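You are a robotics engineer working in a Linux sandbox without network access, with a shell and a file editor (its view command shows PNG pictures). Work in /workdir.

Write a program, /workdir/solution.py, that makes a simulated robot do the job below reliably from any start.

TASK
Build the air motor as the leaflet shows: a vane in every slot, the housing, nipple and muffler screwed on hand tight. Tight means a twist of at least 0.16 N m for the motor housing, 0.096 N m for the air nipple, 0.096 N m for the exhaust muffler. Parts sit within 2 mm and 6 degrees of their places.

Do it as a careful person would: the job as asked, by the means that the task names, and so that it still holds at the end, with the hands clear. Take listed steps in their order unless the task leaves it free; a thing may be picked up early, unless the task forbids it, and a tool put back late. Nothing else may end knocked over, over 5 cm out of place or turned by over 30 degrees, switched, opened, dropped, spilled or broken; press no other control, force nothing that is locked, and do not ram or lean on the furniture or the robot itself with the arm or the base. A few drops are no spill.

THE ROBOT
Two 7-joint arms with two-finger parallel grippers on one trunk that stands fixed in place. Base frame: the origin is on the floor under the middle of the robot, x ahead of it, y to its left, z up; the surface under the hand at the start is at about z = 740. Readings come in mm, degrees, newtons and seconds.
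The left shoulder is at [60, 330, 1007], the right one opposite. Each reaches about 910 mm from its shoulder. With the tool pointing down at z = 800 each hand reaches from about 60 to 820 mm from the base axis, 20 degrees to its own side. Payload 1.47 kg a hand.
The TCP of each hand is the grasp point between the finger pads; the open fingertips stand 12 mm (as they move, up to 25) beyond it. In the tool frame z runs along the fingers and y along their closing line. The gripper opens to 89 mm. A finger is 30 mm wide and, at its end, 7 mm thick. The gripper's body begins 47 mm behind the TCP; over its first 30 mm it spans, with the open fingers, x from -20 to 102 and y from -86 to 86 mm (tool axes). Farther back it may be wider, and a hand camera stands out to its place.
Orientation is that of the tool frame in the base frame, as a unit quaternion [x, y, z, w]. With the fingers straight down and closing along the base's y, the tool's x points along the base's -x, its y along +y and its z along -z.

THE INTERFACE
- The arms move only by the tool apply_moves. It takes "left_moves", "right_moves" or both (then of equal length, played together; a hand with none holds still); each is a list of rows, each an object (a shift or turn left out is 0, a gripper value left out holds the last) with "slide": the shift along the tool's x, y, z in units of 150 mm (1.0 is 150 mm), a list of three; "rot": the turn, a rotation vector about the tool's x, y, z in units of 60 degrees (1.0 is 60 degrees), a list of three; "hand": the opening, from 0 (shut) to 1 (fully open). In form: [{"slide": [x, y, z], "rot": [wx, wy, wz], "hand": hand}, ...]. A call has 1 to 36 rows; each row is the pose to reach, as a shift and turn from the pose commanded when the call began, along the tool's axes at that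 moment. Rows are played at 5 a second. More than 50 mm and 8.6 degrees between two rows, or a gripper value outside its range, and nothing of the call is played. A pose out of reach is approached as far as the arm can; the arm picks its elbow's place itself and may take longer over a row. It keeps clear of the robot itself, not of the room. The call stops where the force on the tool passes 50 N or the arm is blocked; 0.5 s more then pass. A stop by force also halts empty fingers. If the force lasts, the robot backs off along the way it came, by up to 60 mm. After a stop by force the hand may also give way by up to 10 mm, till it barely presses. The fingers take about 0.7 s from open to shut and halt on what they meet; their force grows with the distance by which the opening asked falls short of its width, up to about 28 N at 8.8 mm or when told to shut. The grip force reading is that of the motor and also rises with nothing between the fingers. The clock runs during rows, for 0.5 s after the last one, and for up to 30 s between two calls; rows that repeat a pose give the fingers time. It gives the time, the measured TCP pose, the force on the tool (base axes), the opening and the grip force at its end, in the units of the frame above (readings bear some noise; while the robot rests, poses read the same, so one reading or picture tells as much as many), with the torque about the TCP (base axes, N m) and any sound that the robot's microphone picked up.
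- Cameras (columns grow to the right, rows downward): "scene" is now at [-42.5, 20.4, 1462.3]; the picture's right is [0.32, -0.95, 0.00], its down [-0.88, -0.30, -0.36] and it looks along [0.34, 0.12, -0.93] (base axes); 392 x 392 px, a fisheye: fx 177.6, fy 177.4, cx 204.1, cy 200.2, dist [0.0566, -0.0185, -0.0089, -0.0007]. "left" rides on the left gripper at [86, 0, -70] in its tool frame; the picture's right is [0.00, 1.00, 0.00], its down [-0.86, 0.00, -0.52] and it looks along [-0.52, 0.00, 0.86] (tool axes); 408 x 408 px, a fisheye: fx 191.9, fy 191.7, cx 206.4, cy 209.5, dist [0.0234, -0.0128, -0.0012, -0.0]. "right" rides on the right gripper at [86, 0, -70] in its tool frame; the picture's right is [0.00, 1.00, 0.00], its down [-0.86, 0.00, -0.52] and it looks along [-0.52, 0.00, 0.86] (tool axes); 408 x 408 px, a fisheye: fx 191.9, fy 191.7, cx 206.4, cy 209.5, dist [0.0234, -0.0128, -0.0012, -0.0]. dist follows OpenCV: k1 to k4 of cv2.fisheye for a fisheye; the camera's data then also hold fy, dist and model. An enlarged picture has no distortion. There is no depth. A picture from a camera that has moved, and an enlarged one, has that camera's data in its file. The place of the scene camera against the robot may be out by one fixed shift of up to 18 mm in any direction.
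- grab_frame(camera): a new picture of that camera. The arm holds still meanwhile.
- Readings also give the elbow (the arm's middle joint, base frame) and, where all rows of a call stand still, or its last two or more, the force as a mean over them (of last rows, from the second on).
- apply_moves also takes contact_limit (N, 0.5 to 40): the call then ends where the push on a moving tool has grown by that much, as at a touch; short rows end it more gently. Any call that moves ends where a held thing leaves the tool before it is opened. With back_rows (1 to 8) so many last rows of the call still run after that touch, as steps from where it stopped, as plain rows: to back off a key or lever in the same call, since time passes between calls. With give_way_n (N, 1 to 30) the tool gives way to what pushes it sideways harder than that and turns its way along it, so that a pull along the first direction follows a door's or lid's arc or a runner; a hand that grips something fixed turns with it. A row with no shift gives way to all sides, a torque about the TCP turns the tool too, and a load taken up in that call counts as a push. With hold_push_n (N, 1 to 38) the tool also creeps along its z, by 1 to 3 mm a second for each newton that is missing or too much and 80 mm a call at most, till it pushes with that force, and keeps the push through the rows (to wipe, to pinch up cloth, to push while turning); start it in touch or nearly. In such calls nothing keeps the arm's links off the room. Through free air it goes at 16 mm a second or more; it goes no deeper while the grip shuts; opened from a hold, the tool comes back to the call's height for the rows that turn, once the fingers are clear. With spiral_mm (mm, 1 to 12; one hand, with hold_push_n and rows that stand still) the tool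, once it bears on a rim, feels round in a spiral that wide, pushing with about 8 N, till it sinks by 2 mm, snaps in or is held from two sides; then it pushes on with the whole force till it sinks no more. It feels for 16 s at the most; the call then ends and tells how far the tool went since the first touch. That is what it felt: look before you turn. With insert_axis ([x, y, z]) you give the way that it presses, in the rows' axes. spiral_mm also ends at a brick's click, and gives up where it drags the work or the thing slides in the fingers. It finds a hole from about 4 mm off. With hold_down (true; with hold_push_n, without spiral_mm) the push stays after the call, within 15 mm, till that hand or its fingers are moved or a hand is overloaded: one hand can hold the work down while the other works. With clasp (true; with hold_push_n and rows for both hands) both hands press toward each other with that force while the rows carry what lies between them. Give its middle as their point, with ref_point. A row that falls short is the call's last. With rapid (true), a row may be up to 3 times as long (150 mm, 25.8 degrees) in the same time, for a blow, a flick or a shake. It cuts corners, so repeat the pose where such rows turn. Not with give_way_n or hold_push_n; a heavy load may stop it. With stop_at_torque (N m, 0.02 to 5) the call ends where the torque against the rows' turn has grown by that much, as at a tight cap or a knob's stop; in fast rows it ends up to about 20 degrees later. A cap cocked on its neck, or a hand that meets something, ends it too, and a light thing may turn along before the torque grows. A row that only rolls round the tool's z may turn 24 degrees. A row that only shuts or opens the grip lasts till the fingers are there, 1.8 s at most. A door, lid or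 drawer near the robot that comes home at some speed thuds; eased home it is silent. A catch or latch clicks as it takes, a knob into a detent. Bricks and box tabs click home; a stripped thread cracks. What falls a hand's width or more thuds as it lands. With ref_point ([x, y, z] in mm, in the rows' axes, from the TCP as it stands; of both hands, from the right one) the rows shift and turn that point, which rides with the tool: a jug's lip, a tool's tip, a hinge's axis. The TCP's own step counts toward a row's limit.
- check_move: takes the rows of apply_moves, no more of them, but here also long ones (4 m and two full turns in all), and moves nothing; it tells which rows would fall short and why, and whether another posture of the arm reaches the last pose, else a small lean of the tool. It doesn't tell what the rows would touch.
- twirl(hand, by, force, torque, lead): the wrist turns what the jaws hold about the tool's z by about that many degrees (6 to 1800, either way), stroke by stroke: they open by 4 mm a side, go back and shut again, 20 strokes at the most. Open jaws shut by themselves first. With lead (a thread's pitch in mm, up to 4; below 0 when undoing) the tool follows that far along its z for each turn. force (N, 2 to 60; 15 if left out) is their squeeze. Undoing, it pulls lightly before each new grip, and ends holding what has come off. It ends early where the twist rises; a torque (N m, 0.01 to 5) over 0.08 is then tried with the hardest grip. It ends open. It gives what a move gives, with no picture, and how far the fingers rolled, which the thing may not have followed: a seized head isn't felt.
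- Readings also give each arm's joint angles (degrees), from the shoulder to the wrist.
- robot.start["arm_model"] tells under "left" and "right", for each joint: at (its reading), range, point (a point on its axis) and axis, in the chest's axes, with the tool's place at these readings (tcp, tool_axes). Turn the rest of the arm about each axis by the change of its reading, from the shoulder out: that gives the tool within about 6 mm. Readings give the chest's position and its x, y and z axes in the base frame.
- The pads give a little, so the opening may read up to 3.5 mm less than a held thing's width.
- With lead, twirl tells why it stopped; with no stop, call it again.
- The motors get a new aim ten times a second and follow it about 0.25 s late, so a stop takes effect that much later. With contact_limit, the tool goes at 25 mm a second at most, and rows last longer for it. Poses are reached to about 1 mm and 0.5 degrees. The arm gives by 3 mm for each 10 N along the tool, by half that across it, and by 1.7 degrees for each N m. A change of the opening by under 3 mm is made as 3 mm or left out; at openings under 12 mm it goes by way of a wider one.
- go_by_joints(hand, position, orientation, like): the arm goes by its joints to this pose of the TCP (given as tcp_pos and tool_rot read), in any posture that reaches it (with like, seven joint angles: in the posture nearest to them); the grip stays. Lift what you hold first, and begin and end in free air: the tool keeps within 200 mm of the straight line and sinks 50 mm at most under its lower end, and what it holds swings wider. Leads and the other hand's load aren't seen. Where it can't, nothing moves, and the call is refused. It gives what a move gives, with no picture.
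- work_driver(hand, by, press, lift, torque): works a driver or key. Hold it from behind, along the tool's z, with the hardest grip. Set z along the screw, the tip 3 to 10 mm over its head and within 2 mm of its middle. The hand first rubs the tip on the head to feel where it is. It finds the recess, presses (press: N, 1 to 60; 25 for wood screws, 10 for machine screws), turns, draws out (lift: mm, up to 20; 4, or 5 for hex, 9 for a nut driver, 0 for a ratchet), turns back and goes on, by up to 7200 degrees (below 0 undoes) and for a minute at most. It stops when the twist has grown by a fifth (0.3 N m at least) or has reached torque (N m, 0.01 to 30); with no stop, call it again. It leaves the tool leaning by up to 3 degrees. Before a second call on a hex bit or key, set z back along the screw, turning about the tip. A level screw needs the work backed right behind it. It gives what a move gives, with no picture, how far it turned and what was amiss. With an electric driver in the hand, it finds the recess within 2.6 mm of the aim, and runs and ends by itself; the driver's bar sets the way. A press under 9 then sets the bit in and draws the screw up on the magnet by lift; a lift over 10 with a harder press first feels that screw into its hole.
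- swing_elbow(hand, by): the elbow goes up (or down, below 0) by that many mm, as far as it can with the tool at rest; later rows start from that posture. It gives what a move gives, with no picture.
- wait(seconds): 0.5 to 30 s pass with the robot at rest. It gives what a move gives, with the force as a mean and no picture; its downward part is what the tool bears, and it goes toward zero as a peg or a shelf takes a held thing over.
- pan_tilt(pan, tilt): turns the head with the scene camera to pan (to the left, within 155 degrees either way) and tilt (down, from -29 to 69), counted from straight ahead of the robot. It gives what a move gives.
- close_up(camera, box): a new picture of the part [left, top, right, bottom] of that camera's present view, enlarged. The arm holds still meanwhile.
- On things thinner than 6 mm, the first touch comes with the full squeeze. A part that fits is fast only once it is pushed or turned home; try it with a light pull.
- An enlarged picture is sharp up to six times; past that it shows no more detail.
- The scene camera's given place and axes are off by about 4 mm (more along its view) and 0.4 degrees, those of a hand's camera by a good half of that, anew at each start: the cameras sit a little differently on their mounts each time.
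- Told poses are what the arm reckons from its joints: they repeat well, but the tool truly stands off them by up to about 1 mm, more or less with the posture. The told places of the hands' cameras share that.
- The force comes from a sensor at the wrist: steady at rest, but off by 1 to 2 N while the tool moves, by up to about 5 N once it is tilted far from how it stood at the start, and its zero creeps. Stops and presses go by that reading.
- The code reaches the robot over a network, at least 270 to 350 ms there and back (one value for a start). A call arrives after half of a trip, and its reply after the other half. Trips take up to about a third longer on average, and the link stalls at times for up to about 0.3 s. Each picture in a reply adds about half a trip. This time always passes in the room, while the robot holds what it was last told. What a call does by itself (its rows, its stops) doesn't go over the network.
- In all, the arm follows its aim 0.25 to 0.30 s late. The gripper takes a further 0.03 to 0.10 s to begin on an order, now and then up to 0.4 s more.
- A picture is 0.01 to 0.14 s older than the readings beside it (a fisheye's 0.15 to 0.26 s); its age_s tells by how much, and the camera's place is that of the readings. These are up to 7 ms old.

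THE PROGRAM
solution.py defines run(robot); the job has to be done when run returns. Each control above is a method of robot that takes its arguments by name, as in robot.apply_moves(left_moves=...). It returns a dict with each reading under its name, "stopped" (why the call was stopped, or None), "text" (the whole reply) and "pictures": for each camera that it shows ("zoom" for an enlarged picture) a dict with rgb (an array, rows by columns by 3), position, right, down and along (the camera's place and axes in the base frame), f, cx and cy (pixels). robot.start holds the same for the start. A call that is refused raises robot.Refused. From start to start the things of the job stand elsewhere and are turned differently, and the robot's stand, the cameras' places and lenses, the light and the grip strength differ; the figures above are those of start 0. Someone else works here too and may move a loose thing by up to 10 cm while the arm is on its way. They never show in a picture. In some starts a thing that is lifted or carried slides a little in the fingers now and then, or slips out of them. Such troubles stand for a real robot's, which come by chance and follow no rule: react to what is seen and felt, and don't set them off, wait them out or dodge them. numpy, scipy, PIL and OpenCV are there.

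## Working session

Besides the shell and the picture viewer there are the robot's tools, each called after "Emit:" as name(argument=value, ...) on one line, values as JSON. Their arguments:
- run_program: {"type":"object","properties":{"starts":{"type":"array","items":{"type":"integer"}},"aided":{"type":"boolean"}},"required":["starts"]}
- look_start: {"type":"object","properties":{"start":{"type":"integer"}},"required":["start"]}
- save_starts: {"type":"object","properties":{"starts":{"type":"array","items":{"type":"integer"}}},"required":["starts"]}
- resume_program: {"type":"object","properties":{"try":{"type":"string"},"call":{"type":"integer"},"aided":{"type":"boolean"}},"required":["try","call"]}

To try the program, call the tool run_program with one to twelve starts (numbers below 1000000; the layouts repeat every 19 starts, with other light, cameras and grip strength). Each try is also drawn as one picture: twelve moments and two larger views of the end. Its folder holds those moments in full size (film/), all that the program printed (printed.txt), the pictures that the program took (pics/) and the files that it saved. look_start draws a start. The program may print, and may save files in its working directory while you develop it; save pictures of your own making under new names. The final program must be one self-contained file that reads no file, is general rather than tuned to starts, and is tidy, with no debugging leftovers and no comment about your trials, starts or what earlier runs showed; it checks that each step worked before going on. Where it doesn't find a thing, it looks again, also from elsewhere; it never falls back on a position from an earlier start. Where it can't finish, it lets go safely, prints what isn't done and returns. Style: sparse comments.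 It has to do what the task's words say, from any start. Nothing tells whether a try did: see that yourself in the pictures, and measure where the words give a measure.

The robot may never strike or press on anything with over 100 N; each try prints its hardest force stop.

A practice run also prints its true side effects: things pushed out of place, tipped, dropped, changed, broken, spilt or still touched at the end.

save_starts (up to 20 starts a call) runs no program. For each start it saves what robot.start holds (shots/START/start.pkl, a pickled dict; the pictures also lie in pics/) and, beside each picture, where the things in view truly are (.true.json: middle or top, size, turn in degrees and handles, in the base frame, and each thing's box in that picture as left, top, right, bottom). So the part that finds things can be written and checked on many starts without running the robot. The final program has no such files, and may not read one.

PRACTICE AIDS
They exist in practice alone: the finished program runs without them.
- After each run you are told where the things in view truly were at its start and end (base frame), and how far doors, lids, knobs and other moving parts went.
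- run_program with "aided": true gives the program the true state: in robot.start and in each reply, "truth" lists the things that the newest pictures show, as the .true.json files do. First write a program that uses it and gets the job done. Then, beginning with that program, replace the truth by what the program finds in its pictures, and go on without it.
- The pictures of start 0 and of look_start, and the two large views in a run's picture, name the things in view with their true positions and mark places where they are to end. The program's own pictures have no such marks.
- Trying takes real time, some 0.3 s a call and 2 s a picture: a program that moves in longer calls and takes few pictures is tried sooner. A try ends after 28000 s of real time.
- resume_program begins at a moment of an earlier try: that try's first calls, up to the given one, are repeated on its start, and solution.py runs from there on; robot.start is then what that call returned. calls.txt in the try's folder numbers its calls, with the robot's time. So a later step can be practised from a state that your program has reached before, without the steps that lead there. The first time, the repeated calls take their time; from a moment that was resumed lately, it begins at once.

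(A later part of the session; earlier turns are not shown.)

View /workdir/pics/v.png

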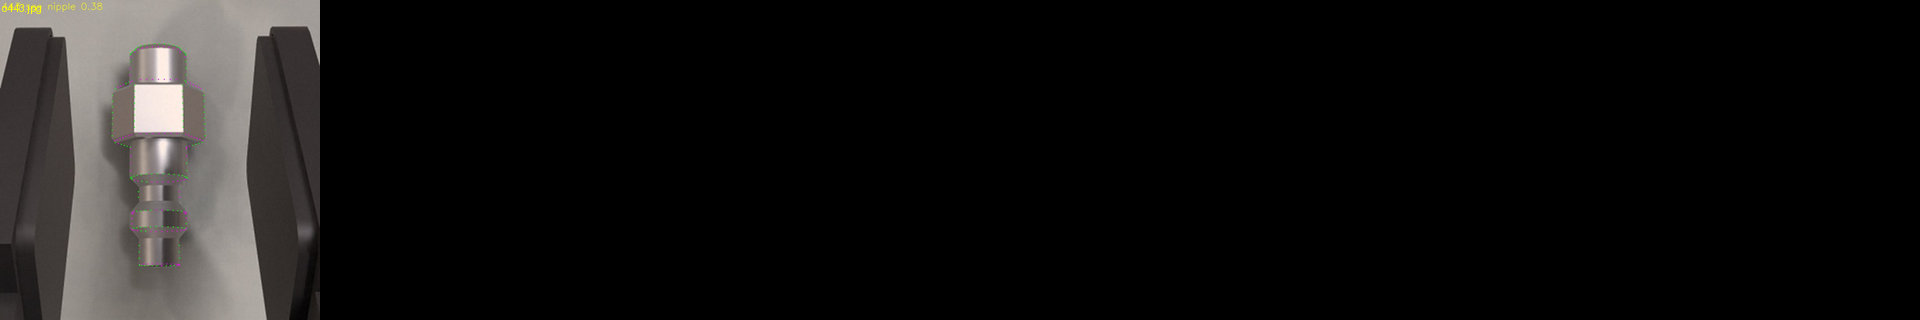

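```bash
cd /workdir && ls && wc -l src/*.py && cat src/a_geom.py src/b_shapes.py
```

```text
__pycache__
cal.py
dev.py
devrun.py
devtools.py
fake.py
kin.py
layouts.py
lib0.py
mont.py
old
par.sh
pics
runs
shots
solution.py
src
start0
t1.py
t2.py
t3.py
t4.py
t5.py
t6.py
t7.py
t8.py
t9.py
   78 src/a_geom.py
  187 src/b_shapes.py
  177 src/c_vision.py
   85 src/c_zfind.py
  172 src/d_arm.py
  185 src/e_cell.py
   81 src/f_plan.py
   67 src/g_hands.py
 1032 total
"""Builds the air motor with two arms, guided by edge models of the parts in the hand cameras."""
import math
from collections import namedtuple
from functools import cached_property, lru_cache, reduce
from itertools import product

import cv2
import numpy as np
from scipy.spatial.transform import Rotation

inv = np.linalg.inv
norm = np.linalg.norm
X, Y, Z = np.eye(3)


class Trouble(Exception):
    """A step did not work and may be tried again."""


# ---------------------------------------------------------------- poses (4 x 4, mm and degrees)

def pose(p=(0, 0, 0), R=np.eye(3)):
    T = np.eye(4)
    T[:3, :3], T[:3, 3] = R, p
    return T


def shift(x=0.0, y=0.0, z=0.0):
    return pose((x, y, z))


def turn(vector):
    return pose(R=cv2.Rodrigues(np.radians(np.asarray(vector, float)))[0])


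def turn_of(T):
    return Rotation.from_matrix(T[:3, :3]).as_rotvec(degrees=True)


def spot(T):
    return T[:3, 3]


def apply(T, points):
    return np.asarray(points, float) @ T[:3, :3].T + spot(T)


def unit(v):
    return v / (norm(v, axis=-1, keepdims=True) + 1e-12)


def angle(a, b):
    return math.degrees(math.acos(np.clip(unit(a) @ unit(b), -1, 1)))


def heading(v):
    return math.degrees(math.atan2(v[1], v[0]))


def tilt(T):
    return angle(T[:3, 2], Z)


def wrap(degrees, period=360):
    return (degrees + period / 2) % period - period / 2


def aim(yaw=0.0, pitch=0.0):
    """Tool turned downward; at yaw 0 the camera is on the -x side and pitch leans the fingers to +x."""
    return turn(Z * yaw) @ turn(Y * (180 - pitch))


def yaw_of(tool):
    return heading(tool[:3, 1]) - 90


def grid(*axes):
    return np.stack(np.meshgrid(*axes, indexing='ij'), -1).reshape(-1, len(axes))


# ---------------------------------------------------------------- shapes

def largest(*values):
    return reduce(np.maximum, values)


class Shape:
    """A thing in its own frame: solids for sight lines and clearance, edges for finding it in pictures."""

    def __init__(self, name, height=0.0, radius=0.0, period=360):
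        self.name, self.height, self.radius, self.period = name, height, radius, period
        self.solids, self.flanks, self.edges = [], [], []

    def tube(self, r, z0, z1, top=None, bore=-99, x=0.0, bore_x=0.0, outlined=True):
        top = r if top is None else top
        self.solids.append(lambda a, b, c: largest(np.hypot(a - x, b) - np.interp(c, (z0, z1), (r, top)),
                                                   bore - np.hypot(a - bore_x, b), z0 - c, c - z1))
        if outlined:
            self.flanks.append((x, r, z0, top, z1))
        return self

    def block(self, xs, ys, zs):
        self.solids.append(lambda a, b, c: largest(xs[0] - a, a - xs[1], ys[0] - b, b - ys[1], zs[0] - c, c - zs[1]))
        return self

    def hexagon(self, across, z0, z1, levels):
        self.solids.append(lambda a, b, c: largest(np.maximum(abs(b), abs(a) * 0.866 + abs(b) * 0.5) - across / 2,
                                                   z0 - c, c - z1))
        corners = [turn(Z * 60 * k)[:3, 0] * across / math.sqrt(3) for k in range(7)]
        for a, b in zip(corners, corners[1:]):
            for z in levels:
                self.line(a + Z * z, b + Z * z)
            self.line(a + Z * z0, a + Z * z1)
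        return self

    def ring(self, z, *radii, x=0.0):
        for r in radii:
            a = np.linspace(0, 2 * np.pi, int(14 + 3 * r), endpoint=False)
            self.edges.append(np.c_[x + r * np.cos(a), r * np.sin(a), z + 0 * a, -np.sin(a), np.cos(a), 0 * a])
        return self

    def line(self, a, b, step=1.3):
        self.edges.append(line(a, b, step))
        return self

    def distance(self, points):
        return reduce(np.minimum, [solid(*np.moveaxis(points, -1, 0)) for solid in self.solids])

    def outline(self, eye):
        """Points and directions of all edges, with the flanks of round solids as seen from eye."""
        rows = list(self.edges)
        for x, r0, z0, r1, z1 in self.flanks:
            d = eye - X * x
            lean = (r0 + (r1 - r0) * (d[2] - z0) / (z1 - z0)) / (norm(d[:2]) + 1e-6)
            for side in (-1, 1) if abs(lean) < 0.9 else ():
                out = turn(Z * (heading(d) + side * math.degrees(math.acos(lean))))[:3, 0]
                rows.append(line(X * x + out * r0 + Z * z0, X * x + out * r1 + Z * z1, 1.3 + r0 / 25))
        return np.vstack(rows)


def line(a, b, step):
    a, b = np.array(a, float), np.array(b, float)
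    n = max(1, int(norm(b - a) / step))
    along = (np.arange(n)[:, None] + 1) / (n + 1)
    return np.c_[a + along * (b - a), np.tile(unit(b - a), (n, 1))]


# Heights above the manifold's foot; its x axis points to the dowel pin and the red IN port.
DECK, BOSS, PIN_TOP, PIN_X, PORT_X = 22.0, 34.0, 74.8, 24.65, 66.15


def manifold_shape():
    s = Shape('manifold', BOSS, 86).block((-82, 82), (-33, 33), (0, DECK))
    s.tube(29, DECK, BOSS, bore=13.1, outlined=False).tube(1.9, BOSS, PIN_TOP, x=PIN_X)
    s.ring(BOSS - 0.35, 28.62, 14.2)
    for k in (-1, 1):
        s.ring(DECK, 13.15, 7.9, x=k * PORT_X)
        s.line((-77, k * 32.85, DECK), (77, k * 32.85, DECK), 2.5).line((k * 81.9, -28, DECK), (k * 81.9, 28, DECK), 2.5)
    return s


def rotor_shape():
    s = Shape('rotor', 79.4, 20, 60).tube(5, 0, 7.6, outlined=False).tube(20, 7.6, 43.2).tube(4.95, 43.2, 78.3)
    s.ring(79.4, 3.6)
    for k in range(6):
        T = turn(Z * 60 * k)
        s.line(*apply(T, [(8.83, -2.05, 43.2), (8.83, 2.05, 43.2)]), 1.0)
        for y in (-2.05, 2.05):
            s.line(*apply(T, [(8.83, y, 43.2), (19.6, y, 43.2)]), 1.0)
        a = np.radians(np.linspace(10, 50, 8) + 60 * k)
        s.edges.append(np.c_[19.7 * np.cos(a), 19.7 * np.sin(a), 43.2 + 0 * a, -np.sin(a), np.cos(a), 0 * a])
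    return s


def vane_shape():
    s = Shape('vane', 35.6, 5.2, 180).block((-5, 5), (-1.5, 1.5), (0, 35.6))
    for k, z in product((-1, 1), (0, 35.6)):
        s.line((-5, 1.5 * k, z), (5, 1.5 * k, z), 0.9).line((5 * k, -1.5, z), (5 * k, 1.5, z), 0.5)
    for x, y in product((-5, 5), (-1.5, 1.5)):
        s.line((x, y, 0), (x, y, 35.6))
    return s


def fitting_shape(name, height):
    s = Shape(name, height, 10, 60).tube(6.1, 1, 8.7).ring(0, 5.1).ring(1, 6.1)
    return s.hexagon(17, 8.8, 19.9, (8.8, 19.9))


def rack_shape(long, wide, high):
    s = Shape('rack', high, long + 5, 180).block((-wide, wide), (-long, long), (0, high))
    for k in (-1, 1):
        s.line((k * wide, -long, high), (k * wide, long, high), 4).line((-wide, k * long, high), (wide, k * long, high))
    return s


def stand_shape(lean):
    """The room that a leaflet stand takes behind its front edge."""
    s = Shape('stand', 0, 500).line((0, -150, 0), (0, 150, 0), 3)
    s.solids.append(lambda a, b, c: largest((np.minimum(lean * c, 120) - a) / math.hypot(1, lean), abs(b) - 260, c - 270))
    return s


MANIFOLD = manifold_shape()
BEARING = Shape('bearing', 8, 13, 0).tube(13, 0, 8, bore=5).ring(8, 12.66, 11.0, 6.91, 5.23)
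LINER = (Shape('liner', 36, 28.9).tube(28.85, 0, 36, bore=23.5, bore_x=-3.04)
         .ring(36, 28.85).ring(36, 23.5, x=-3.04).ring(36, 2.63, x=PIN_X).ring(0, 28.85))
ROTOR = rotor_shape()
VANE = vane_shape()
PLATE = (Shape('end plate', 14.2, 28.9).tube(28.8, 0, 6, bore=5.4, outlined=False)
         .tube(17, 6, 13.4, bore=13.1).tube(16.2, 13, 14.2, bore=14, outlined=False)
         .ring(6, 28.52, 5.9).ring(14.2, 16.13, 14.09).ring(6, 2.68, x=PIN_X))
HOUSING = (Shape('housing', 68.6, 32.4, 60).tube(32.35, 0, 56).hexagon(44.6, 56, 68.6, (68.6,))
           .ring(68.6, 6.47).ring(55.5, 32.35).ring(0, 32.35))
NIPPLE = (fitting_shape('nipple', 44.1).tube(5.8, 19.9, 27.4).tube(4.2, 29, 32.3).tube(5.5, 34.3, 37.4)
          .tube(4, 39.3, 44.1).ring(27.4, 5.8).ring(34.3, 5.5).ring(37.4, 5.5).ring(44.1, 4))
MUFFLER = (fitting_shape('muffler', 42.1).tube(7.75, 19.9, 39.8, top=6.2)
           .tube(6.2, 39.8, 42.1, top=4.5).ring(42.1, 4.5))
VANE_RACK = rack_shape(115, 19.7, 16.5)
BEARING_RACK = rack_shape(135.3, 28.1, 15)
RACK_PLACES = {VANE_RACK: [(VANE, shift(y=y, z=3.9)) for y in range(-90, 91, 36)],
               BEARING_RACK: [(BEARING, shift(y=y, z=24)) for y in (42.5, -13.5)]}
LEAFLET = stand_shape(0.24)
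LEAFLET_BACK = stand_shape(0.8)


def tip(opening):
    """How far the fingertips stand beyond the TCP."""
    return math.sqrt(55 ** 2 - (opening / 2 - 9.03) ** 2) - 29.84


def open_fingers_shape():
    s = Shape('fingers')
    for k in (-1, 1):
        s.line((-13.5, 44.06 * k, -16), (-13.5, 44.06 * k, 6)).line((-9, 44.06 * k, 10), (9, 44.06 * k, 10))
        s.line((17.5, 50.44 * k, -6), (17.5, 50.44 * k, 5)).line((9.5, 57.3 * k, -17), (9.5, 57.3 * k, -5))
        s.line((16.2, 46.2 * k, 9.35), (16.2, 49.9 * k, 9.35), 0.4)
    return s


OPEN_FINGERS = open_fingers_shape()


@lru_cache(maxsize=None)
def fingers_shape(opening):
    s, h, end = Shape('fingers', 0, 110), opening / 2, tip(opening)
    s.solids.append(lambda a, b, c: largest(np.hypot(np.maximum(abs(a) - 12, 0), np.maximum(c - end + 5, 0)) - 5,
                                            h - abs(b), abs(b) - h - 6))
    s.solids.append(lambda a, b, c: largest(abs(a) - 9.5, h + 5 - abs(b), abs(b) - h - 13, c - end + 8))
    return s


@lru_cache(maxsize=None)
def hand_points(opening):
    """The surface of fingers, links, gripper body, camera and wrist in the tool frame."""
    h, end, span = opening / 2, tip(opening), np.linspace
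    corner = [(k * (11.5 + 5 * math.cos(a)), end - 5 + 5 * math.sin(a)) for k in (-1, 1) for a in span(0, np.pi / 2, 5)]
    plate = np.r_[corner, grid(span(-9, 9, 7), [end]), grid(span(-16.5, 16.5, 11), end - span(5, 38, 11))]
    side = np.vstack([np.insert(plate, 1, y, 1) for y in (h, h + 6)]
                     + [grid(span(-9.5, 9.5, 5), [h + 13], end - span(8, 40, 9)),
                        grid(span(-18, 18, 4), span(h, h + 20, 4), [end - 40]),
                        grid(span(-18, 18, 4), span(8, 57 + 0.33 * opening, 9), [-24, -38])])
    a = span(0, 2 * np.pi, 24, endpoint=False)
    wrist = [np.c_[48 * np.cos(a), 48 * np.sin(a), z + 0 * a] for z in span(-110, -290, 8)]
    return np.vstack([side, side * [1, -1, 1], grid(span(-21, 21, 5), span(-55, 55, 11), [-47, -75, -100]),
                      grid(span(30, 103, 7), span(-25, 25, 5), [-47, -75, -100]), *wrist])
```

```bash
cd /workdir && cat src/c_vision.py src/c_zfind.py
```

```text
# ---------------------------------------------------------------- pictures

SIGHT = 0.8 + 160 * np.linspace(0, 1, 60) ** 1.6
SIGHT_GAP = np.minimum(SIGHT / 4 - 0.5, 0.8)


class View:
    """An enlarged picture with its camera's pose."""

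    def __init__(self, picture, camera, fingers=()):
        self.rgb, self.camera, self.fingers = picture['rgb'], camera, fingers
        self.f, self.centre = picture['f'], np.array([picture['cx'], picture['cy']])
        self.size = self.rgb.shape[0]
        self.image = cv2.GaussianBlur(self.rgb.astype(np.float32), (0, 0), 0.8)
        gx, gy = (cv2.Sobel(self.image, cv2.CV_32F, *d) / 8 for d in ((1, 0), (0, 1)))
        self.slope = np.sqrt((gx * gx + gy * gy).sum(2))
        self.grain = max(0.6, float(np.percentile(self.slope, 30)))
        doubled = np.dstack([(gx * gx - gy * gy).sum(2), 2 * (gx * gy).sum(2)])
        self.flow = doubled / (self.slope ** 2 + (4 * self.grain) ** 2)[..., None]
        self.flows = {}

    def project(self, points):
        Q = (points - spot(self.camera)) @ self.camera[:3, :3]
        return self.centre + self.f * Q[..., :2] / np.maximum(Q[..., 2:], 1)

    def on_level(self, pixels, z):
        rays = np.insert((pixels - self.centre) / self.f, 2, 1, -1) @ self.camera[:3, :3].T
        return spot(self.camera) + rays * (z - self.camera[2, 3]) / np.minimum(rays[..., 2:], -0.05)

    def scale(self, point):
        """Pixels per mm at a point."""
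        return self.f / max(30, (point - spot(self.camera)) @ self.camera[:3, 2])

    def shows(self, pixels, margin=3):
        return ((pixels > margin) & (pixels < self.size - 1 - margin)).all(-1)

    @cached_property
    def colours(self):
        """How much each pixel has of each colour, judged against the grey of the bench."""
        logs = np.log(self.image + 6)
        grey = np.ptp(logs, axis=2) < 0.35
        r, g, b = np.moveaxis(logs - (np.median(logs[grey], 0) if grey.any() else 0), 2, 0)
        plain = cv2.erode((abs(r - b) < 0.3).astype(np.uint8), np.ones((5, 5)))
        masks = {'red': (r - g > 0.2) & (r - g > 2 * (g - b)), 'blue': b - r > 0.18,
                 'brass': (g - b > 0.25) & (r - g < 0.7),
                 'brown': (r - b > 0.3) & (r - g > 0.12) & (r - g < 2.5 * (g - b) + 0.3),
                 'bright': np.clip(2.5 * g, 0, 1) * plain, 'dark': np.clip(-1.5 * g - 0.2, 0, 1) * plain,
                 'steel': np.clip(self.slope / (10 * self.grain) - 0.4, 0, 1) * plain}
        return {name: mask.astype(np.float32) for name, mask in masks.items()}

    @cached_property
    def past_fingers(self):
        """1 for the pixels that no finger covers."""
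        mask = np.ones(self.slope.shape, np.uint8)
        for points in self.fingers:
            cv2.fillConvexPoly(mask, cv2.convexHull(self.project(points).astype(np.int32)), 0)
        return cv2.erode(mask, np.ones((9, 9)))

    def share(self, colour, points):
        """The share of the points that have the colour."""
        pixels = self.project(np.asarray(points))[None]
        return float((sample(self.colours[colour], pixels) * self.shows(pixels)).mean())

    def blurred_flow(self, blur):
        blur = round(blur * 2) / 2
        if blur not in self.flows:
            self.flows[blur] = cv2.GaussianBlur(self.flow, (0, 0), blur) if blur > 0.7 else self.flow
        return self.flows[blur]

    def unhidden(self, points, things, gap=SIGHT_GAP):
        """Which points have a free line of sight past the things."""
        sight = points[:, None] + unit(spot(self.camera) - points)[:, None] * SIGHT[:, None]
        clear = np.ones(len(points), bool)
        for shape, T in things:
            near = clear & (norm(points - spot(T), axis=1) < shape.radius + shape.height + SIGHT[-1])
            if near.any() and shape.solids:
                clear[near] = (shape.distance(apply(inv(T), sight[near])) > gap).all(1)
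        return clear

    def edges(self, shape, T, others=()):
        """The shape's edge points (and directions) that neither it nor the others hide."""
        rows = shape.outline(apply(inv(T), spot(self.camera)))
        rows = rows[self.shows(self.project(apply(T, rows[:, :3])), -20)]
        rows = rows[self.unhidden(apply(T, rows[:, :3]), [(shape, T)], -0.25)]
        return rows[self.unhidden(apply(T, rows[:, :3]), others)]

    def trace(self, rows, T):
        """Edge points in the base frame, their pixels and the edges' normals in the picture."""
        points = apply(T, rows[:, :3])
        pixels = self.project(points)
        along = unit(self.project(points + 0.1 * rows[:, 3:] @ T[:3, :3].T) - pixels)
        return points, pixels, along[:, ::-1] * [1, -1]

    def nearest_edges(self, pixels, normals, reach):
        """Offset along each normal to the best edge in reach, and whether there is one."""
        steps = np.arange(-math.ceil(reach) - 1, math.ceil(reach) + 1.1, 0.5)
        across = pixels[:, None] + steps[:, None] * normals[:, None]
        along = (normals[:, ::-1] * [1, -1])[:, None]
        profile = sum(sample(self.image, across + k * along) for k in (-2, -1, 0, 1, 2)) / 5
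        g, steps = norm(profile[:, 2:] - profile[:, :-2], axis=2), steps[2:-2]
        a, b, c = g[:, :-2], g[:, 1:-1], g[:, 2:]
        worth = np.where((b > a) & (b >= c) & (b > 2.5 * self.grain), np.sqrt(b) * np.exp(-(steps / reach) ** 2), 0)
        best = np.arange(len(pixels)), worth.argmax(1)
        a, b, c = a[best], b[best], c[best]
        offsets = steps[best[1]] + 0.25 * (a - c) / np.minimum(a - 2 * b + c, -1e-6)
        return offsets, (worth[best] > 0) & self.shows(pixels)

    def match(self, rows, T, shifts=np.zeros((1, 3)), blur=0.0):
        """How well the picture's edges run along the model's (-1 to 1), for each shift of it."""
        points, _, normals = self.trace(rows, T)
        pixels = self.project(points + shifts[:, None])
        doubled = np.c_[normals[:, 0] ** 2 - normals[:, 1] ** 2, 2 * normals.prod(1)]
        return ((sample(self.blurred_flow(blur), pixels) * doubled).sum(2) * self.shows(pixels)).mean(1)


def sample(image, pixels):
    pixels = pixels.astype(np.float32)
    return cv2.remap(image, pixels[..., 0], pixels[..., 1], cv2.INTER_LINEAR, borderMode=cv2.BORDER_REPLICATE)


def fit(views, shape, T, spread, others=(), reach=2.0, prior=None, axes=np.eye(3)):
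    """Pose that lays the shape's edges on the pictures' edges, and how well they agree.

    spread says how far (along and about the given axes) the shape's middle may lie from the prior pose."""
    prior = T if prior is None else prior
    middle = Z * shape.height / 2
    frame = np.kron(np.eye(2), axes)
    stiffness = frame @ np.diag(1 / np.square(spread)) @ frame.T
    for k, part in enumerate((1, 0.7, 0.5, 0.35, 0.25, 0.15, 0, 0)):
        if k in (0, 3, 6):
            seen = [(view, view.edges(shape, T, others)) for view in views]
            seen = [(view, rows) for view, rows in seen if len(rows) > 8]
        if not seen:
            return T, 0.0
        centre, slopes, misses, widths = apply(T, middle), [], [], []
        for view, rows in seen:
            points, pixels, normals = view.trace(rows, T)
            width = float(np.clip(part * reach * view.scale(centre), 2, 30))
            offsets, found = view.nearest_edges(pixels, normals, width)
            g = np.stack([((view.project(points + 0.01 * e) - pixels) * normals).sum(1) * 100 for e in np.eye(3)], 1)
            slopes.append(np.c_[g, np.radians(np.cross(points - centre, g))][found])
            misses.append(offsets[found])
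            widths.append(np.full(found.sum(), width / 3))
        J, miss, width = np.vstack(slopes), np.concatenate(misses), np.concatenate(widths)
        off = np.r_[centre - apply(prior, middle), turn_of(T @ inv(prior))]
        step = np.zeros(6)
        for _ in range(4):
            weight = 25 / (len(miss) + 30) / (1 + ((miss - J @ step) / width) ** 2)
            step = np.linalg.solve(J.T @ (weight[:, None] * J) + stiffness, J.T @ (weight * miss) - stiffness @ off)
        T = pose(centre + step[:3]) @ turn(step[3:]) @ pose(-centre) @ T
    return T, float(np.mean([view.match(rows, T)[0] for view, rows in seen]))


def search(view, shape, guesses, shifts, others=(), blur=1.0, keep=3):
    """The best few of the guessed poses, each at its best shift, with their scores."""
    found = []
    for T in guesses:
        rows = view.edges(shape, T, others)
        if len(rows) > 12:
            scores = view.match(rows[::1 + len(rows) // 120], T, shifts, blur * view.scale(spot(T)))
            found.append((scores.max(), pose(shifts[scores.argmax()]) @ T))
    return sorted(found, key=lambda item: -item[0])[:keep]


def disc(radius, step):
    points = grid(*[np.arange(-(radius // step), radius // step + 1) * step] * 2, [0])
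    return points[norm(points, axis=1) <= radius]


def locate(view, shape, guesses, radius, spread, others=()):
    """Pose and score of a shape that stands within radius of one of the guesses."""
    step = max(0.6, radius / 14)
    starts = search(view, shape, guesses, disc(radius, step), others, step / 2)
    fits = [fit([view], shape, T, spread, others, 0.6 + step) for _, T in starts]
    return max(fits, key=lambda item: item[1], default=(guesses[0], 0.0))


# ---------------------------------------------------------------- finding things on the bench

def spins(period, step):
    return [turn(Z * a) for a in np.arange(0, period or 1, step)]


def resting(shape, lean, height, rolls=(0,), step=7.5):
    """Poses of a shape that leans over by an angle, with its middle at a height above the origin."""
    return [S @ shift(z=height) @ turn(X * lean) @ turn(Z * roll) @ shift(z=-shape.height / 2)
            for S in spins(360, step) for roll in rolls]


# How each thing shows up from afar: its colour, the level and size of that patch, and its poses about the patch.
LOOKS = {
    MANIFOLD: ('bright', DECK, 60, spins(180, 5)),
    VANE_RACK: ('brown', 16, 90, [turn(Z * a) for a in range(-6, 7, 2)]),
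    BEARING_RACK: ('brown', 15, 100, [turn(Z * a) for a in range(-6, 7, 2)]),
    HOUSING: ('red', 40, 36, spins(60, 10)),
    PLATE: ('brass', 8, 29, [shift()]),
    LINER: ('dark', 20, 32, spins(360, 45)),
    ROTOR: ('steel', 38, 24, spins(60, 10) + resting(ROTOR, 27, 37.6, (0, 20, 40), 30)),
    MUFFLER: ('brass', 9, 15, resting(MUFFLER, 96, 8.2)),
    NIPPLE: ('steel', 9, 15, resting(NIPPLE, 90, 8.5, (0, 30))),
    BEARING: ('blue', 8, 12, [shift()]),
}
IN_RING = Shape('ring').ring(DECK, 10.5, x=PORT_X).edges[0][:, :3]


def middle_of(shape, T):
    return apply(T, Z * shape.height / 2)


def leeway(T):
    """How far a thing that rests on the bench may differ from a pose that was tried."""
    return (9, 9, 0.15, 0.2, 0.2, 15) if tilt(T) < 5 else (9, 9, 0.7, 3, 3, 15)


def find_hole(view, shape, T):
    """Turns a liner or end plate to where the picture shows its dowel hole."""
    level = 36 if shape is LINER else 6
    hole = Shape('hole').ring(level, 2.65, x=PIN_X).edges[0]
    return max((T @ S for S in spins(360, 2)), key=lambda S: view.match(hole, S, blur=view.scale(spot(S)) * 0.3)[0])


def patches(view, colour, bench, level, size, wanted, known, count):
    """The most telling patches of a colour and size that the known things don't account for."""
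    span = np.arange(-400, 400, 2.0)
    cells = view.on_level(np.full(2, view.size / 2), bench + level) + grid(span, span, [0]).reshape(len(span), -1, 3)
    pixels = view.project(cells)
    mask = sample(view.colours[colour] * view.past_fingers, pixels) * view.shows(pixels) * wanted(cells)
    mask[mask > 0] *= view.unhidden(view.on_level(pixels[mask > 0], bench), known, 3)
    patch = cv2.GaussianBlur(mask, (0, 0), size / 3.3) - cv2.GaussianBlur(mask, (0, 0), size / 1.6)
    peaks = (patch == cv2.dilate(patch, np.ones((size // 2 * 2 + 1,) * 2))) & (patch > 0.02)
    return cells[peaks][np.argsort(-patch[peaks])[:count]]


def recognise(view, shape, seed, radius, known=()):
    """Score and pose of the shape resting within radius of a point of the bench."""
    step = float(np.clip(max(2.2 / view.scale(seed), radius / 16), 1, 4))
    found = [(0.0, pose(seed))]
    for _, T in search(view, shape, [pose(seed) @ T for T in LOOKS[shape][3]], disc(radius, step), (), step / 2, 6):
        if shape in (LINER, PLATE):
            T = find_hole(view, shape, fit([view], shape, T, leeway(T), known, 0.6 + step)[0])
        T, score = fit([view], shape, T, leeway(T), known, 0.6 + step)
        if shape is MANIFOLD:
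            T = max((T, T @ turn(Z * 180)), key=lambda S: view.share('red', apply(S, IN_RING)))
        found.append((score, T))
    return max(found, key=lambda item: item[0])


def detect(view, shape, bench, wanted, known=(), count=3):
    """Scores and poses of what may be the shape, wherever in the picture wanted(points) holds."""
    colour, level, size, _ = LOOKS[shape]
    for x, y, _ in patches(view, colour, bench, level, size, wanted, known, count):
        yield recognise(view, shape, np.array([x, y, bench]), 6 + 0.7 * min(shape.radius, 90), known)


def find_stand(view, shape, near):
    """A leaflet stand by its front edge: the first of the clearest long edges behind the given point."""
    offsets, yaws = np.arange(0, 140.0, 0.5), np.arange(-22, 22.1, 0.5)
    scores = np.array([view.match(shape.edges[0], pose(near) @ turn(Z * yaw), offsets[:, None] * X) for yaw in yaws])
    first = np.argmax(scores.max(0) > 0.96 * scores.max())
    return scores.max(), pose(near + X * (offsets[first] - 4)) @ turn(Z * yaws[scores[:, first].argmax()])
```

```bash
cd /workdir && cat src/d_arm.py src/e_cell.py
```

```text
# ---------------------------------------------------------------- arms

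FULL_OPENING = 89.0
CAMERA_MOUNT = pose((85.6, 0, -70.2)) @ turn(Y * -31.3) @ turn(Z * 90)
EASY_POSTURE = np.array([0, 10, 0, 110, 0, 90, 0.0])


class Chain:
    """The kinematics of one arm."""

    def __init__(self, start, side):
        model = start['arm_model'][side]
        chest = pose(start['chest position'], np.array(start['chest axes']).T)
        self.at, self.limits = np.array(model['at']), np.array(model['range'])
        self.points = apply(chest, model['point'])
        self.axes = unit(np.array(model['axis']) @ chest[:3, :3].T)
        self.tool = chest @ pose(model['tcp'], np.array(model['tool_axes']).T)
        self.shoulder = self.points[0]

    def forward(self, joints):
        T, points, axes = np.eye(4), [], []
        for point, axis, change in zip(self.points, self.axes, joints - self.at):
            points.append(apply(T, point))
            axes.append(T[:3, :3] @ axis)
            S = turn(axis * change)
            S[:3, 3] = point - S[:3, :3] @ point
            T = T @ S
        return T @ self.tool, np.array(points), np.array(axes)

    def solve(self, goal):
        """Joint angles for a tool pose, or None where it is out of reach."""
        joints = EASY_POSTURE.copy()
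        T, _, axes = self.forward(joints)
        joints[0] = heading(spot(goal) - self.shoulder) * axes[0, 2]
        joints[6] = wrap(yaw_of(goal) - yaw_of(T) - joints[0] * axes[0, 2]) * np.sign(axes[6, 2])
        for _ in range(25):
            T, points, axes = self.forward(joints)
            error = np.r_[(spot(goal) - spot(T)) / 300, np.radians(turn_of(goal @ inv(T)))]
            if norm(error) < 2e-3:
                joints[6] = wrap(joints[6])
                return joints
            J = np.c_[np.cross(axes, spot(T) - points) / 300, axes].T
            change = np.degrees(J.T @ np.linalg.solve(J @ J.T + 1e-3 * np.eye(6), error))
            joints += change * min(1, 25 / abs(change).max())
        return None

    def slack(self, goal):
        """Degrees left to the nearest joint limit; below 0 where the pose is not well within reach."""
        joints = self.solve(pose(8 * unit((spot(goal) - self.shoulder) * [1, 1, 0])) @ goal)
        if joints is None:
            return -1.0
        return min((joints - self.limits[:, 0]).min(), (self.limits[:, 1] - joints).min())


class Arm:
    def __init__(self, link, side):
        self.link, self.side, self.sign = link, side, 1 if side == 'left' else -1
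        self.chain = Chain(link.reading, side)
        self.mount, self.calibrated = CAMERA_MOUNT, False
        self.lens = link.reading['pictures'][side]
        self.home = pose((300, 450 * self.sign, 1000)) @ aim(90 * self.sign)

    def read(self, name):
        return np.array(self.link.reading[f'{self.side}_{name}'], float)

    @property
    def tool(self):
        return pose(self.read('tcp_pos'), Rotation.from_quat(self.read('tool_rot')).as_matrix())

    frame = tool

    @property
    def opening(self):
        return float(self.read('opening'))

    def stretch(self, tool):
        """How far the wrist is from the shoulder at a tool pose."""
        return norm(apply(tool, Z * -260) - self.chain.shoulder)

    def fingers(self, opening=None):
        return fingers_shape(round(self.opening if opening is None else opening)), self.tool

    def look(self, point, radius):
        """An enlarged picture of the sphere about a point."""
        Q = apply(inv(self.tool @ self.mount), point)
        middle = np.array([self.lens['cx'], self.lens['cy']]) + unit(Q[:2]) * self.lens['f'] * math.radians(angle(Q, Z))
        size = self.lens['rgb'].shape[0]
        half = int(np.clip(self.lens['f'] * math.atan2(radius, norm(Q)), 34, size / 2 - 1))
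        u, v = np.clip(middle, half, size - half).astype(int).tolist()
        reply = self.link.robot.close_up(camera=self.side, box=[u - half, v - half, u + half, v + half])
        hand = hand_points(round(self.opening))
        fingers = [apply(self.tool, hand[(hand[:, 2] > -22) & (hand[:, 1] * k > 0)]) for k in (-1, 1)]
        return View(reply['pictures']['zoom'], self.tool @ self.mount, fingers)

    def calibrate(self):
        """Finds where the camera really sits from the outline of the open fingers."""
        tool = self.tool
        views = [self.look(apply(tool, (0, y, 2)), 26) for y in (-47, 47)]
        shifts = grid(*[np.arange(-9, 9.1, 1.0)] * 3) @ tool[:3, :3].T
        scores = sum(view.match(view.edges(OPEN_FINGERS, tool), tool, shifts, 4) for view in views)
        T, score = fit(views, OPEN_FINGERS, pose(shifts[scores.argmax()]) @ tool, (9, 9, 9, 0.25, 0.25, 0.25), reach=1.2)
        if score > 0.7:
            self.mount, self.calibrated = inv(T) @ tool @ self.mount, True

    def nudge(self, steps, opening=None, **options):
        """Runs through poses given from the last commanded one, one a row; True unless the move was stopped."""
        for first in range(0, len(steps), 36):
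            base = inv(steps[first - 1]) if first else np.eye(4)
            rows = [{'slide': (spot(base @ T) / 150).tolist(), 'rot': (turn_of(base @ T) / 60).tolist()}
                    for T in steps[first:first + 36]]
            if opening is not None:
                for row in rows:
                    row['hand'] = min(1.0, opening / FULL_OPENING)
            if self.link.call('apply_moves', **{f'{self.side}_moves': rows}, **options)['stopped']:
                return False
        return True

    def play(self, poses, opening=None, **options):
        return self.nudge([inv(self.tool) @ T for T in poses], opening, **options)

    def go(self, poses, opening=None):
        if not self.play(poses, opening):
            raise Trouble(f'the {self.side} arm stopped on its way: {self.link.reading["stopped"]}')

    def route(self, start, goal, step=45.0):
        """Rows from pose to pose, turning the way that keeps the last joint within its range."""
        spin = wrap(yaw_of(goal) - yaw_of(start))
        ends = [self.chain.solve(T) for T in (start, goal)] if abs(spin) > 25 else [None]
        if all(joints is not None for joints in ends):
            wrist = (ends[1][6] - ends[0][6]) * self.sign
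            spin = wrist + wrap(spin - wrist)
        lean = turn_of(inv(turn(Z * spin) @ start) @ goal)
        way = spot(goal) - spot(start)
        count = max(1, math.ceil(norm(way) / step), math.ceil((abs(spin) + norm(lean)) / 8))
        return [pose(spot(start) + t * way, (turn(Z * spin * t) @ start @ turn(lean * t))[:3, :3])
                for t in np.arange(1, count + 1) / count]

    def move(self, goal, opening=None, step=45.0, rest=0, **options):
        return self.play(self.route(self.tool, goal, step) + [goal] * rest, opening, **options)

    def settle(self, goal, within=0.2, tries=4, **options):
        """Repeats a move till the readings agree with it, since the joints ignore very small steps."""
        for _ in range(tries):
            error = spot(goal) - spot(self.tool)
            if norm(error * [1, 1, 0.5]) < within and norm(turn_of(inv(self.tool) @ goal)) < 0.35:
                break
            if not self.move(goal, rest=1, **options):
                return False
        return True

    def grip(self, opening):
        self.nudge([np.eye(4)], opening)
        return self.opening

    def unfold(self):
        """Goes to the waiting place, in the posture with the widest reach."""
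        self.link.call('go_by_joints', hand=self.side, position=spot(self.home).tolist(),
                       orientation=Rotation.from_matrix(self.home[:3, :3]).as_quat().tolist(),
                       like=self.chain.solve(self.home).tolist())


class Link:
    """The robot and its latest readings."""

    def __init__(self, robot):
        self.robot, self.reading = robot, robot.start

    def call(self, name, **arguments):
        self.reading = getattr(self.robot, name)(**arguments)
        return self.reading


# ---------------------------------------------------------------- the bench and what is on it

SAFE_HEIGHT = 125.0
SURE = 0.45
LOOSE_PARTS = (HOUSING, PLATE, LINER, ROTOR, MUFFLER, NIPPLE)


class Thing:
    """A shape at a pose; it moves along with its carrier, be that the manifold or a hand."""

    def __init__(self, shape, T, carrier=None):
        self.shape = shape
        self.put(T, carrier)

    def put(self, T, carrier=None):
        self.carrier, self.local = carrier, inv(carrier.frame) @ T if carrier else T

    @property
    def frame(self):
        return self.carrier.frame @ self.local if self.carrier else self.local

    @property
    def middle(self):
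        return middle_of(self.shape, self.frame)


class Cell:
    """The arms, what they have seen on the bench, and the way between those things."""

    def __init__(self, robot):
        self.link = Link(robot)
        self.arms = [Arm(self.link, side) for side in ('left', 'right')]
        self.bench, self.things = 740.0, []

    def all(self, shape):
        return [thing for thing in self.things if thing.shape is shape]

    def the(self, shape):
        return self.all(shape)[0]

    def others(self, *skip):
        return [(thing.shape, thing.frame) for thing in self.things if thing not in skip]

    def room(self, points, others):
        """How far each point is from the nearest of the others, up to 30 mm."""
        gaps = np.full(points.shape[:-1], 30.0)
        for shape, T in others:
            near = norm(points - middle_of(shape, T), axis=-1) < math.hypot(shape.radius, shape.height / 2) + 45
            if near.any():
                gaps[near] = np.minimum(gaps[near], shape.distance(apply(inv(T), points[near])))
        return gaps

    def clearance(self, tools, opening, others):
        """For each tool pose the hand's gap to the others and to the bench; farther back it needs more."""
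        hand = hand_points(round(opening))
        allowance = np.interp(-hand[:, 2], (-5, 25, 110), (0, 3, 8))
        points = np.array([apply(tool, hand) for tool in tools])
        return (self.room(points, others) - allowance).min(1), (points[..., 2] - self.bench - allowance).min(1)

    def travel(self, arm, goal, opening=None):
        """Goes up, across and down to a tool pose, with the other arm out of the way."""
        for other in self.arms:
            if other is not arm and norm(spot(other.tool) - spot(other.home)) > 20:
                self.transit(other, other.home)
        self.transit(arm, goal, opening)

    def transit(self, arm, goal, opening=None):
        load = [thing for thing in self.things if thing.carrier is arm]
        ends = [apply(thing.local, [(0, 0, -5), (0, 0, thing.shape.height)]) for thing in load]
        outline = np.vstack([hand_points(20), *ends])

        def raised(T):
            return shift(z=max(0, self.bench + SAFE_HEIGHT - apply(T, outline)[:, 2].min())) @ T

        start, end = raised(arm.tool), raised(goal)
        stands = [(shape, T) for shape, T in self.others() if shape in (LEAFLET, LEAFLET_BACK)]
        for back in (0, 40, 90, 150, 220):
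            way = [start, shift(-back) @ start, shift(-back) @ end, end]
            rows = arm.route(*way[1:3])
            free = self.clearance(rows, FULL_OPENING, stands)[0].min() > 12
            if free and all(arm.chain.slack(T) > 0 for T in rows[::3]):
                break
        rows = sum((arm.route(a, b) for a, b in zip(way, way[1:]) if not np.allclose(a, b)), [])
        rise = arm.route(arm.tool, start, 25)
        if opening is not None and rise:
            arm.go(rise)
            rise = []
        arm.go(rise + rows + arm.route(end, goal, 25) + [goal] * 2, opening)

    def see(self, arm, thing, radius=8.0, spread=None, guesses=(np.eye(4),)):
        """Looks at a thing where it should be, and corrects its pose; False where it isn't there."""
        shape, T = thing.shape, thing.frame
        view = arm.look(thing.middle, math.hypot(shape.radius, shape.height / 3) + radius + 3)
        others = self.others(thing) + [arm.fingers()]
        T, score = locate(view, shape, [T @ S for S in guesses], radius, spread or leeway(T), others)
        note('see', view, thing, T, score, others)
        if score > SURE:
            thing.put(T, thing.carrier)
        return score > SURE

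    def see_held(self, arm, part):
        """Measures how a part sits in the fingers; False where it isn't there."""
        shape, T, axes = part.shape, part.frame, arm.tool[:3, :3]
        view = arm.look(part.middle, math.hypot(shape.radius, shape.height / 2) + 8)
        others, spread = [arm.fingers()], (1.5, 1, 0.6, 0.7, 1.5, 1)
        T, score = max((fit([view], shape, T, spread, others, reach, axes=axes) for reach in (1, 2.5)),
                       key=lambda item: item[1])
        note('held', view, part, T, score, others)
        if score > 0.4:
            part.put(T, arm)
        return score > 0.4

    def on_bench(self, points):
        """Which points lie on the part of the bench where the motor's parts can be."""
        off = points - spot(self.the(MANIFOLD).frame)
        return (off[..., 0] > -280) & (abs(off[..., 1]) < 540)

    def stations(self):
        """Hands and poses from which the bench around the manifold can be seen."""
        x, y, _ = spot(self.the(MANIFOLD).frame)
        places = [(arm, -55, dy) for arm in self.arms for dy in (320, 80)]
        places += [(arm, dx, dy) for arm in self.arms[::-1] for dx, dy in ((-150, -20), (-150, 200), (-100, 400))]
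        return [(arm, shift(x + dx, y + dy * arm.sign, self.bench + 245) @ aim(90 * arm.sign)) for arm, dx, dy in places]

    def overview(self, arm, station, radius=215):
        self.travel(arm, station, FULL_OPENING)
        if not arm.calibrated:
            arm.calibrate()
        return arm.look(np.r_[spot(station)[:2] + (10, 0), self.bench], radius)

    def pick_out(self, arm, view, shape, known, wanted=None, count=3):
        """The pose of a shape in an overview, checked in a picture of its own; None where it isn't seen."""
        known = known + [arm.fingers()]
        for score, T in detect(view, shape, self.bench, wanted or self.on_bench, known, count):
            if shape in LOOSE_PARTS and score > (0.1 if shape is NIPPLE else 0.25):
                seed = np.r_[middle_of(shape, T)[:2], self.bench]
                close = arm.look(middle_of(shape, T), shape.radius + shape.height / 3 + 25)
                score, T = recognise(close, shape, seed, 22, known)
                note('confirm', close, Thing(shape, T), T, score, known)
            if score > SURE:
                return T
        return None

    def find_manifold(self):
        def ahead(points):
            return (abs(points[..., 0] - 620) < 260) & (abs(points[..., 1]) < 330)

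        left, right = self.arms
        for arm, x, y in ((left, 520, -30), (right, 520, 60), (left, 480, 150), (right, 480, -150)):
            view = self.overview(arm, shift(x, y, self.bench + 320) @ aim(90 * arm.sign), 300)
            T = self.pick_out(arm, view, MANIFOLD, [], ahead, 6)
            if T is not None:
                return T
        raise Trouble('the manifold is not to be seen')

    def note_furniture(self, arm, view):
        """Enters the rack and the leaflet stand on an arm's side, and the parts that the rack holds."""
        rack, stand = (VANE_RACK, LEAFLET) if arm.sign > 0 else (BEARING_RACK, LEAFLET_BACK)
        beside = spot(self.the(MANIFOLD).frame) + Y * 240 * arm.sign
        score, T = find_stand(view, stand, beside + X * 50)
        if not self.all(stand) and score > 0.6:
            self.things.append(Thing(stand, T))
        if not self.all(rack):
            T = self.pick_out(arm, view, rack, self.others(), lambda points: norm(points - beside, axis=-1) < 200)
            if T is not None:
                self.things.append(Thing(rack, T))
                self.things += [Thing(shape, T @ place) for shape, place in RACK_PLACES[rack]]

    def survey(self):
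        for arm in self.arms:
            arm.unfold()
        self.things.append(Thing(MANIFOLD, self.find_manifold()))
        for arm, station in self.stations():
            view = self.overview(arm, station)
            self.note_furniture(arm, view)
            for shape in LOOSE_PARTS:
                T = None if self.all(shape) else self.pick_out(arm, view, shape, self.others())
                if T is not None:
                    self.things.append(Thing(shape, T))
            missing = [shape.name for shape in (*LOOSE_PARTS, *RACK_PLACES) if not self.all(shape)]
            if not missing and all(arm.calibrated for arm in self.arms):
                return
        raise Trouble('not found: ' + ', '.join(missing or ['the fingers']))
```

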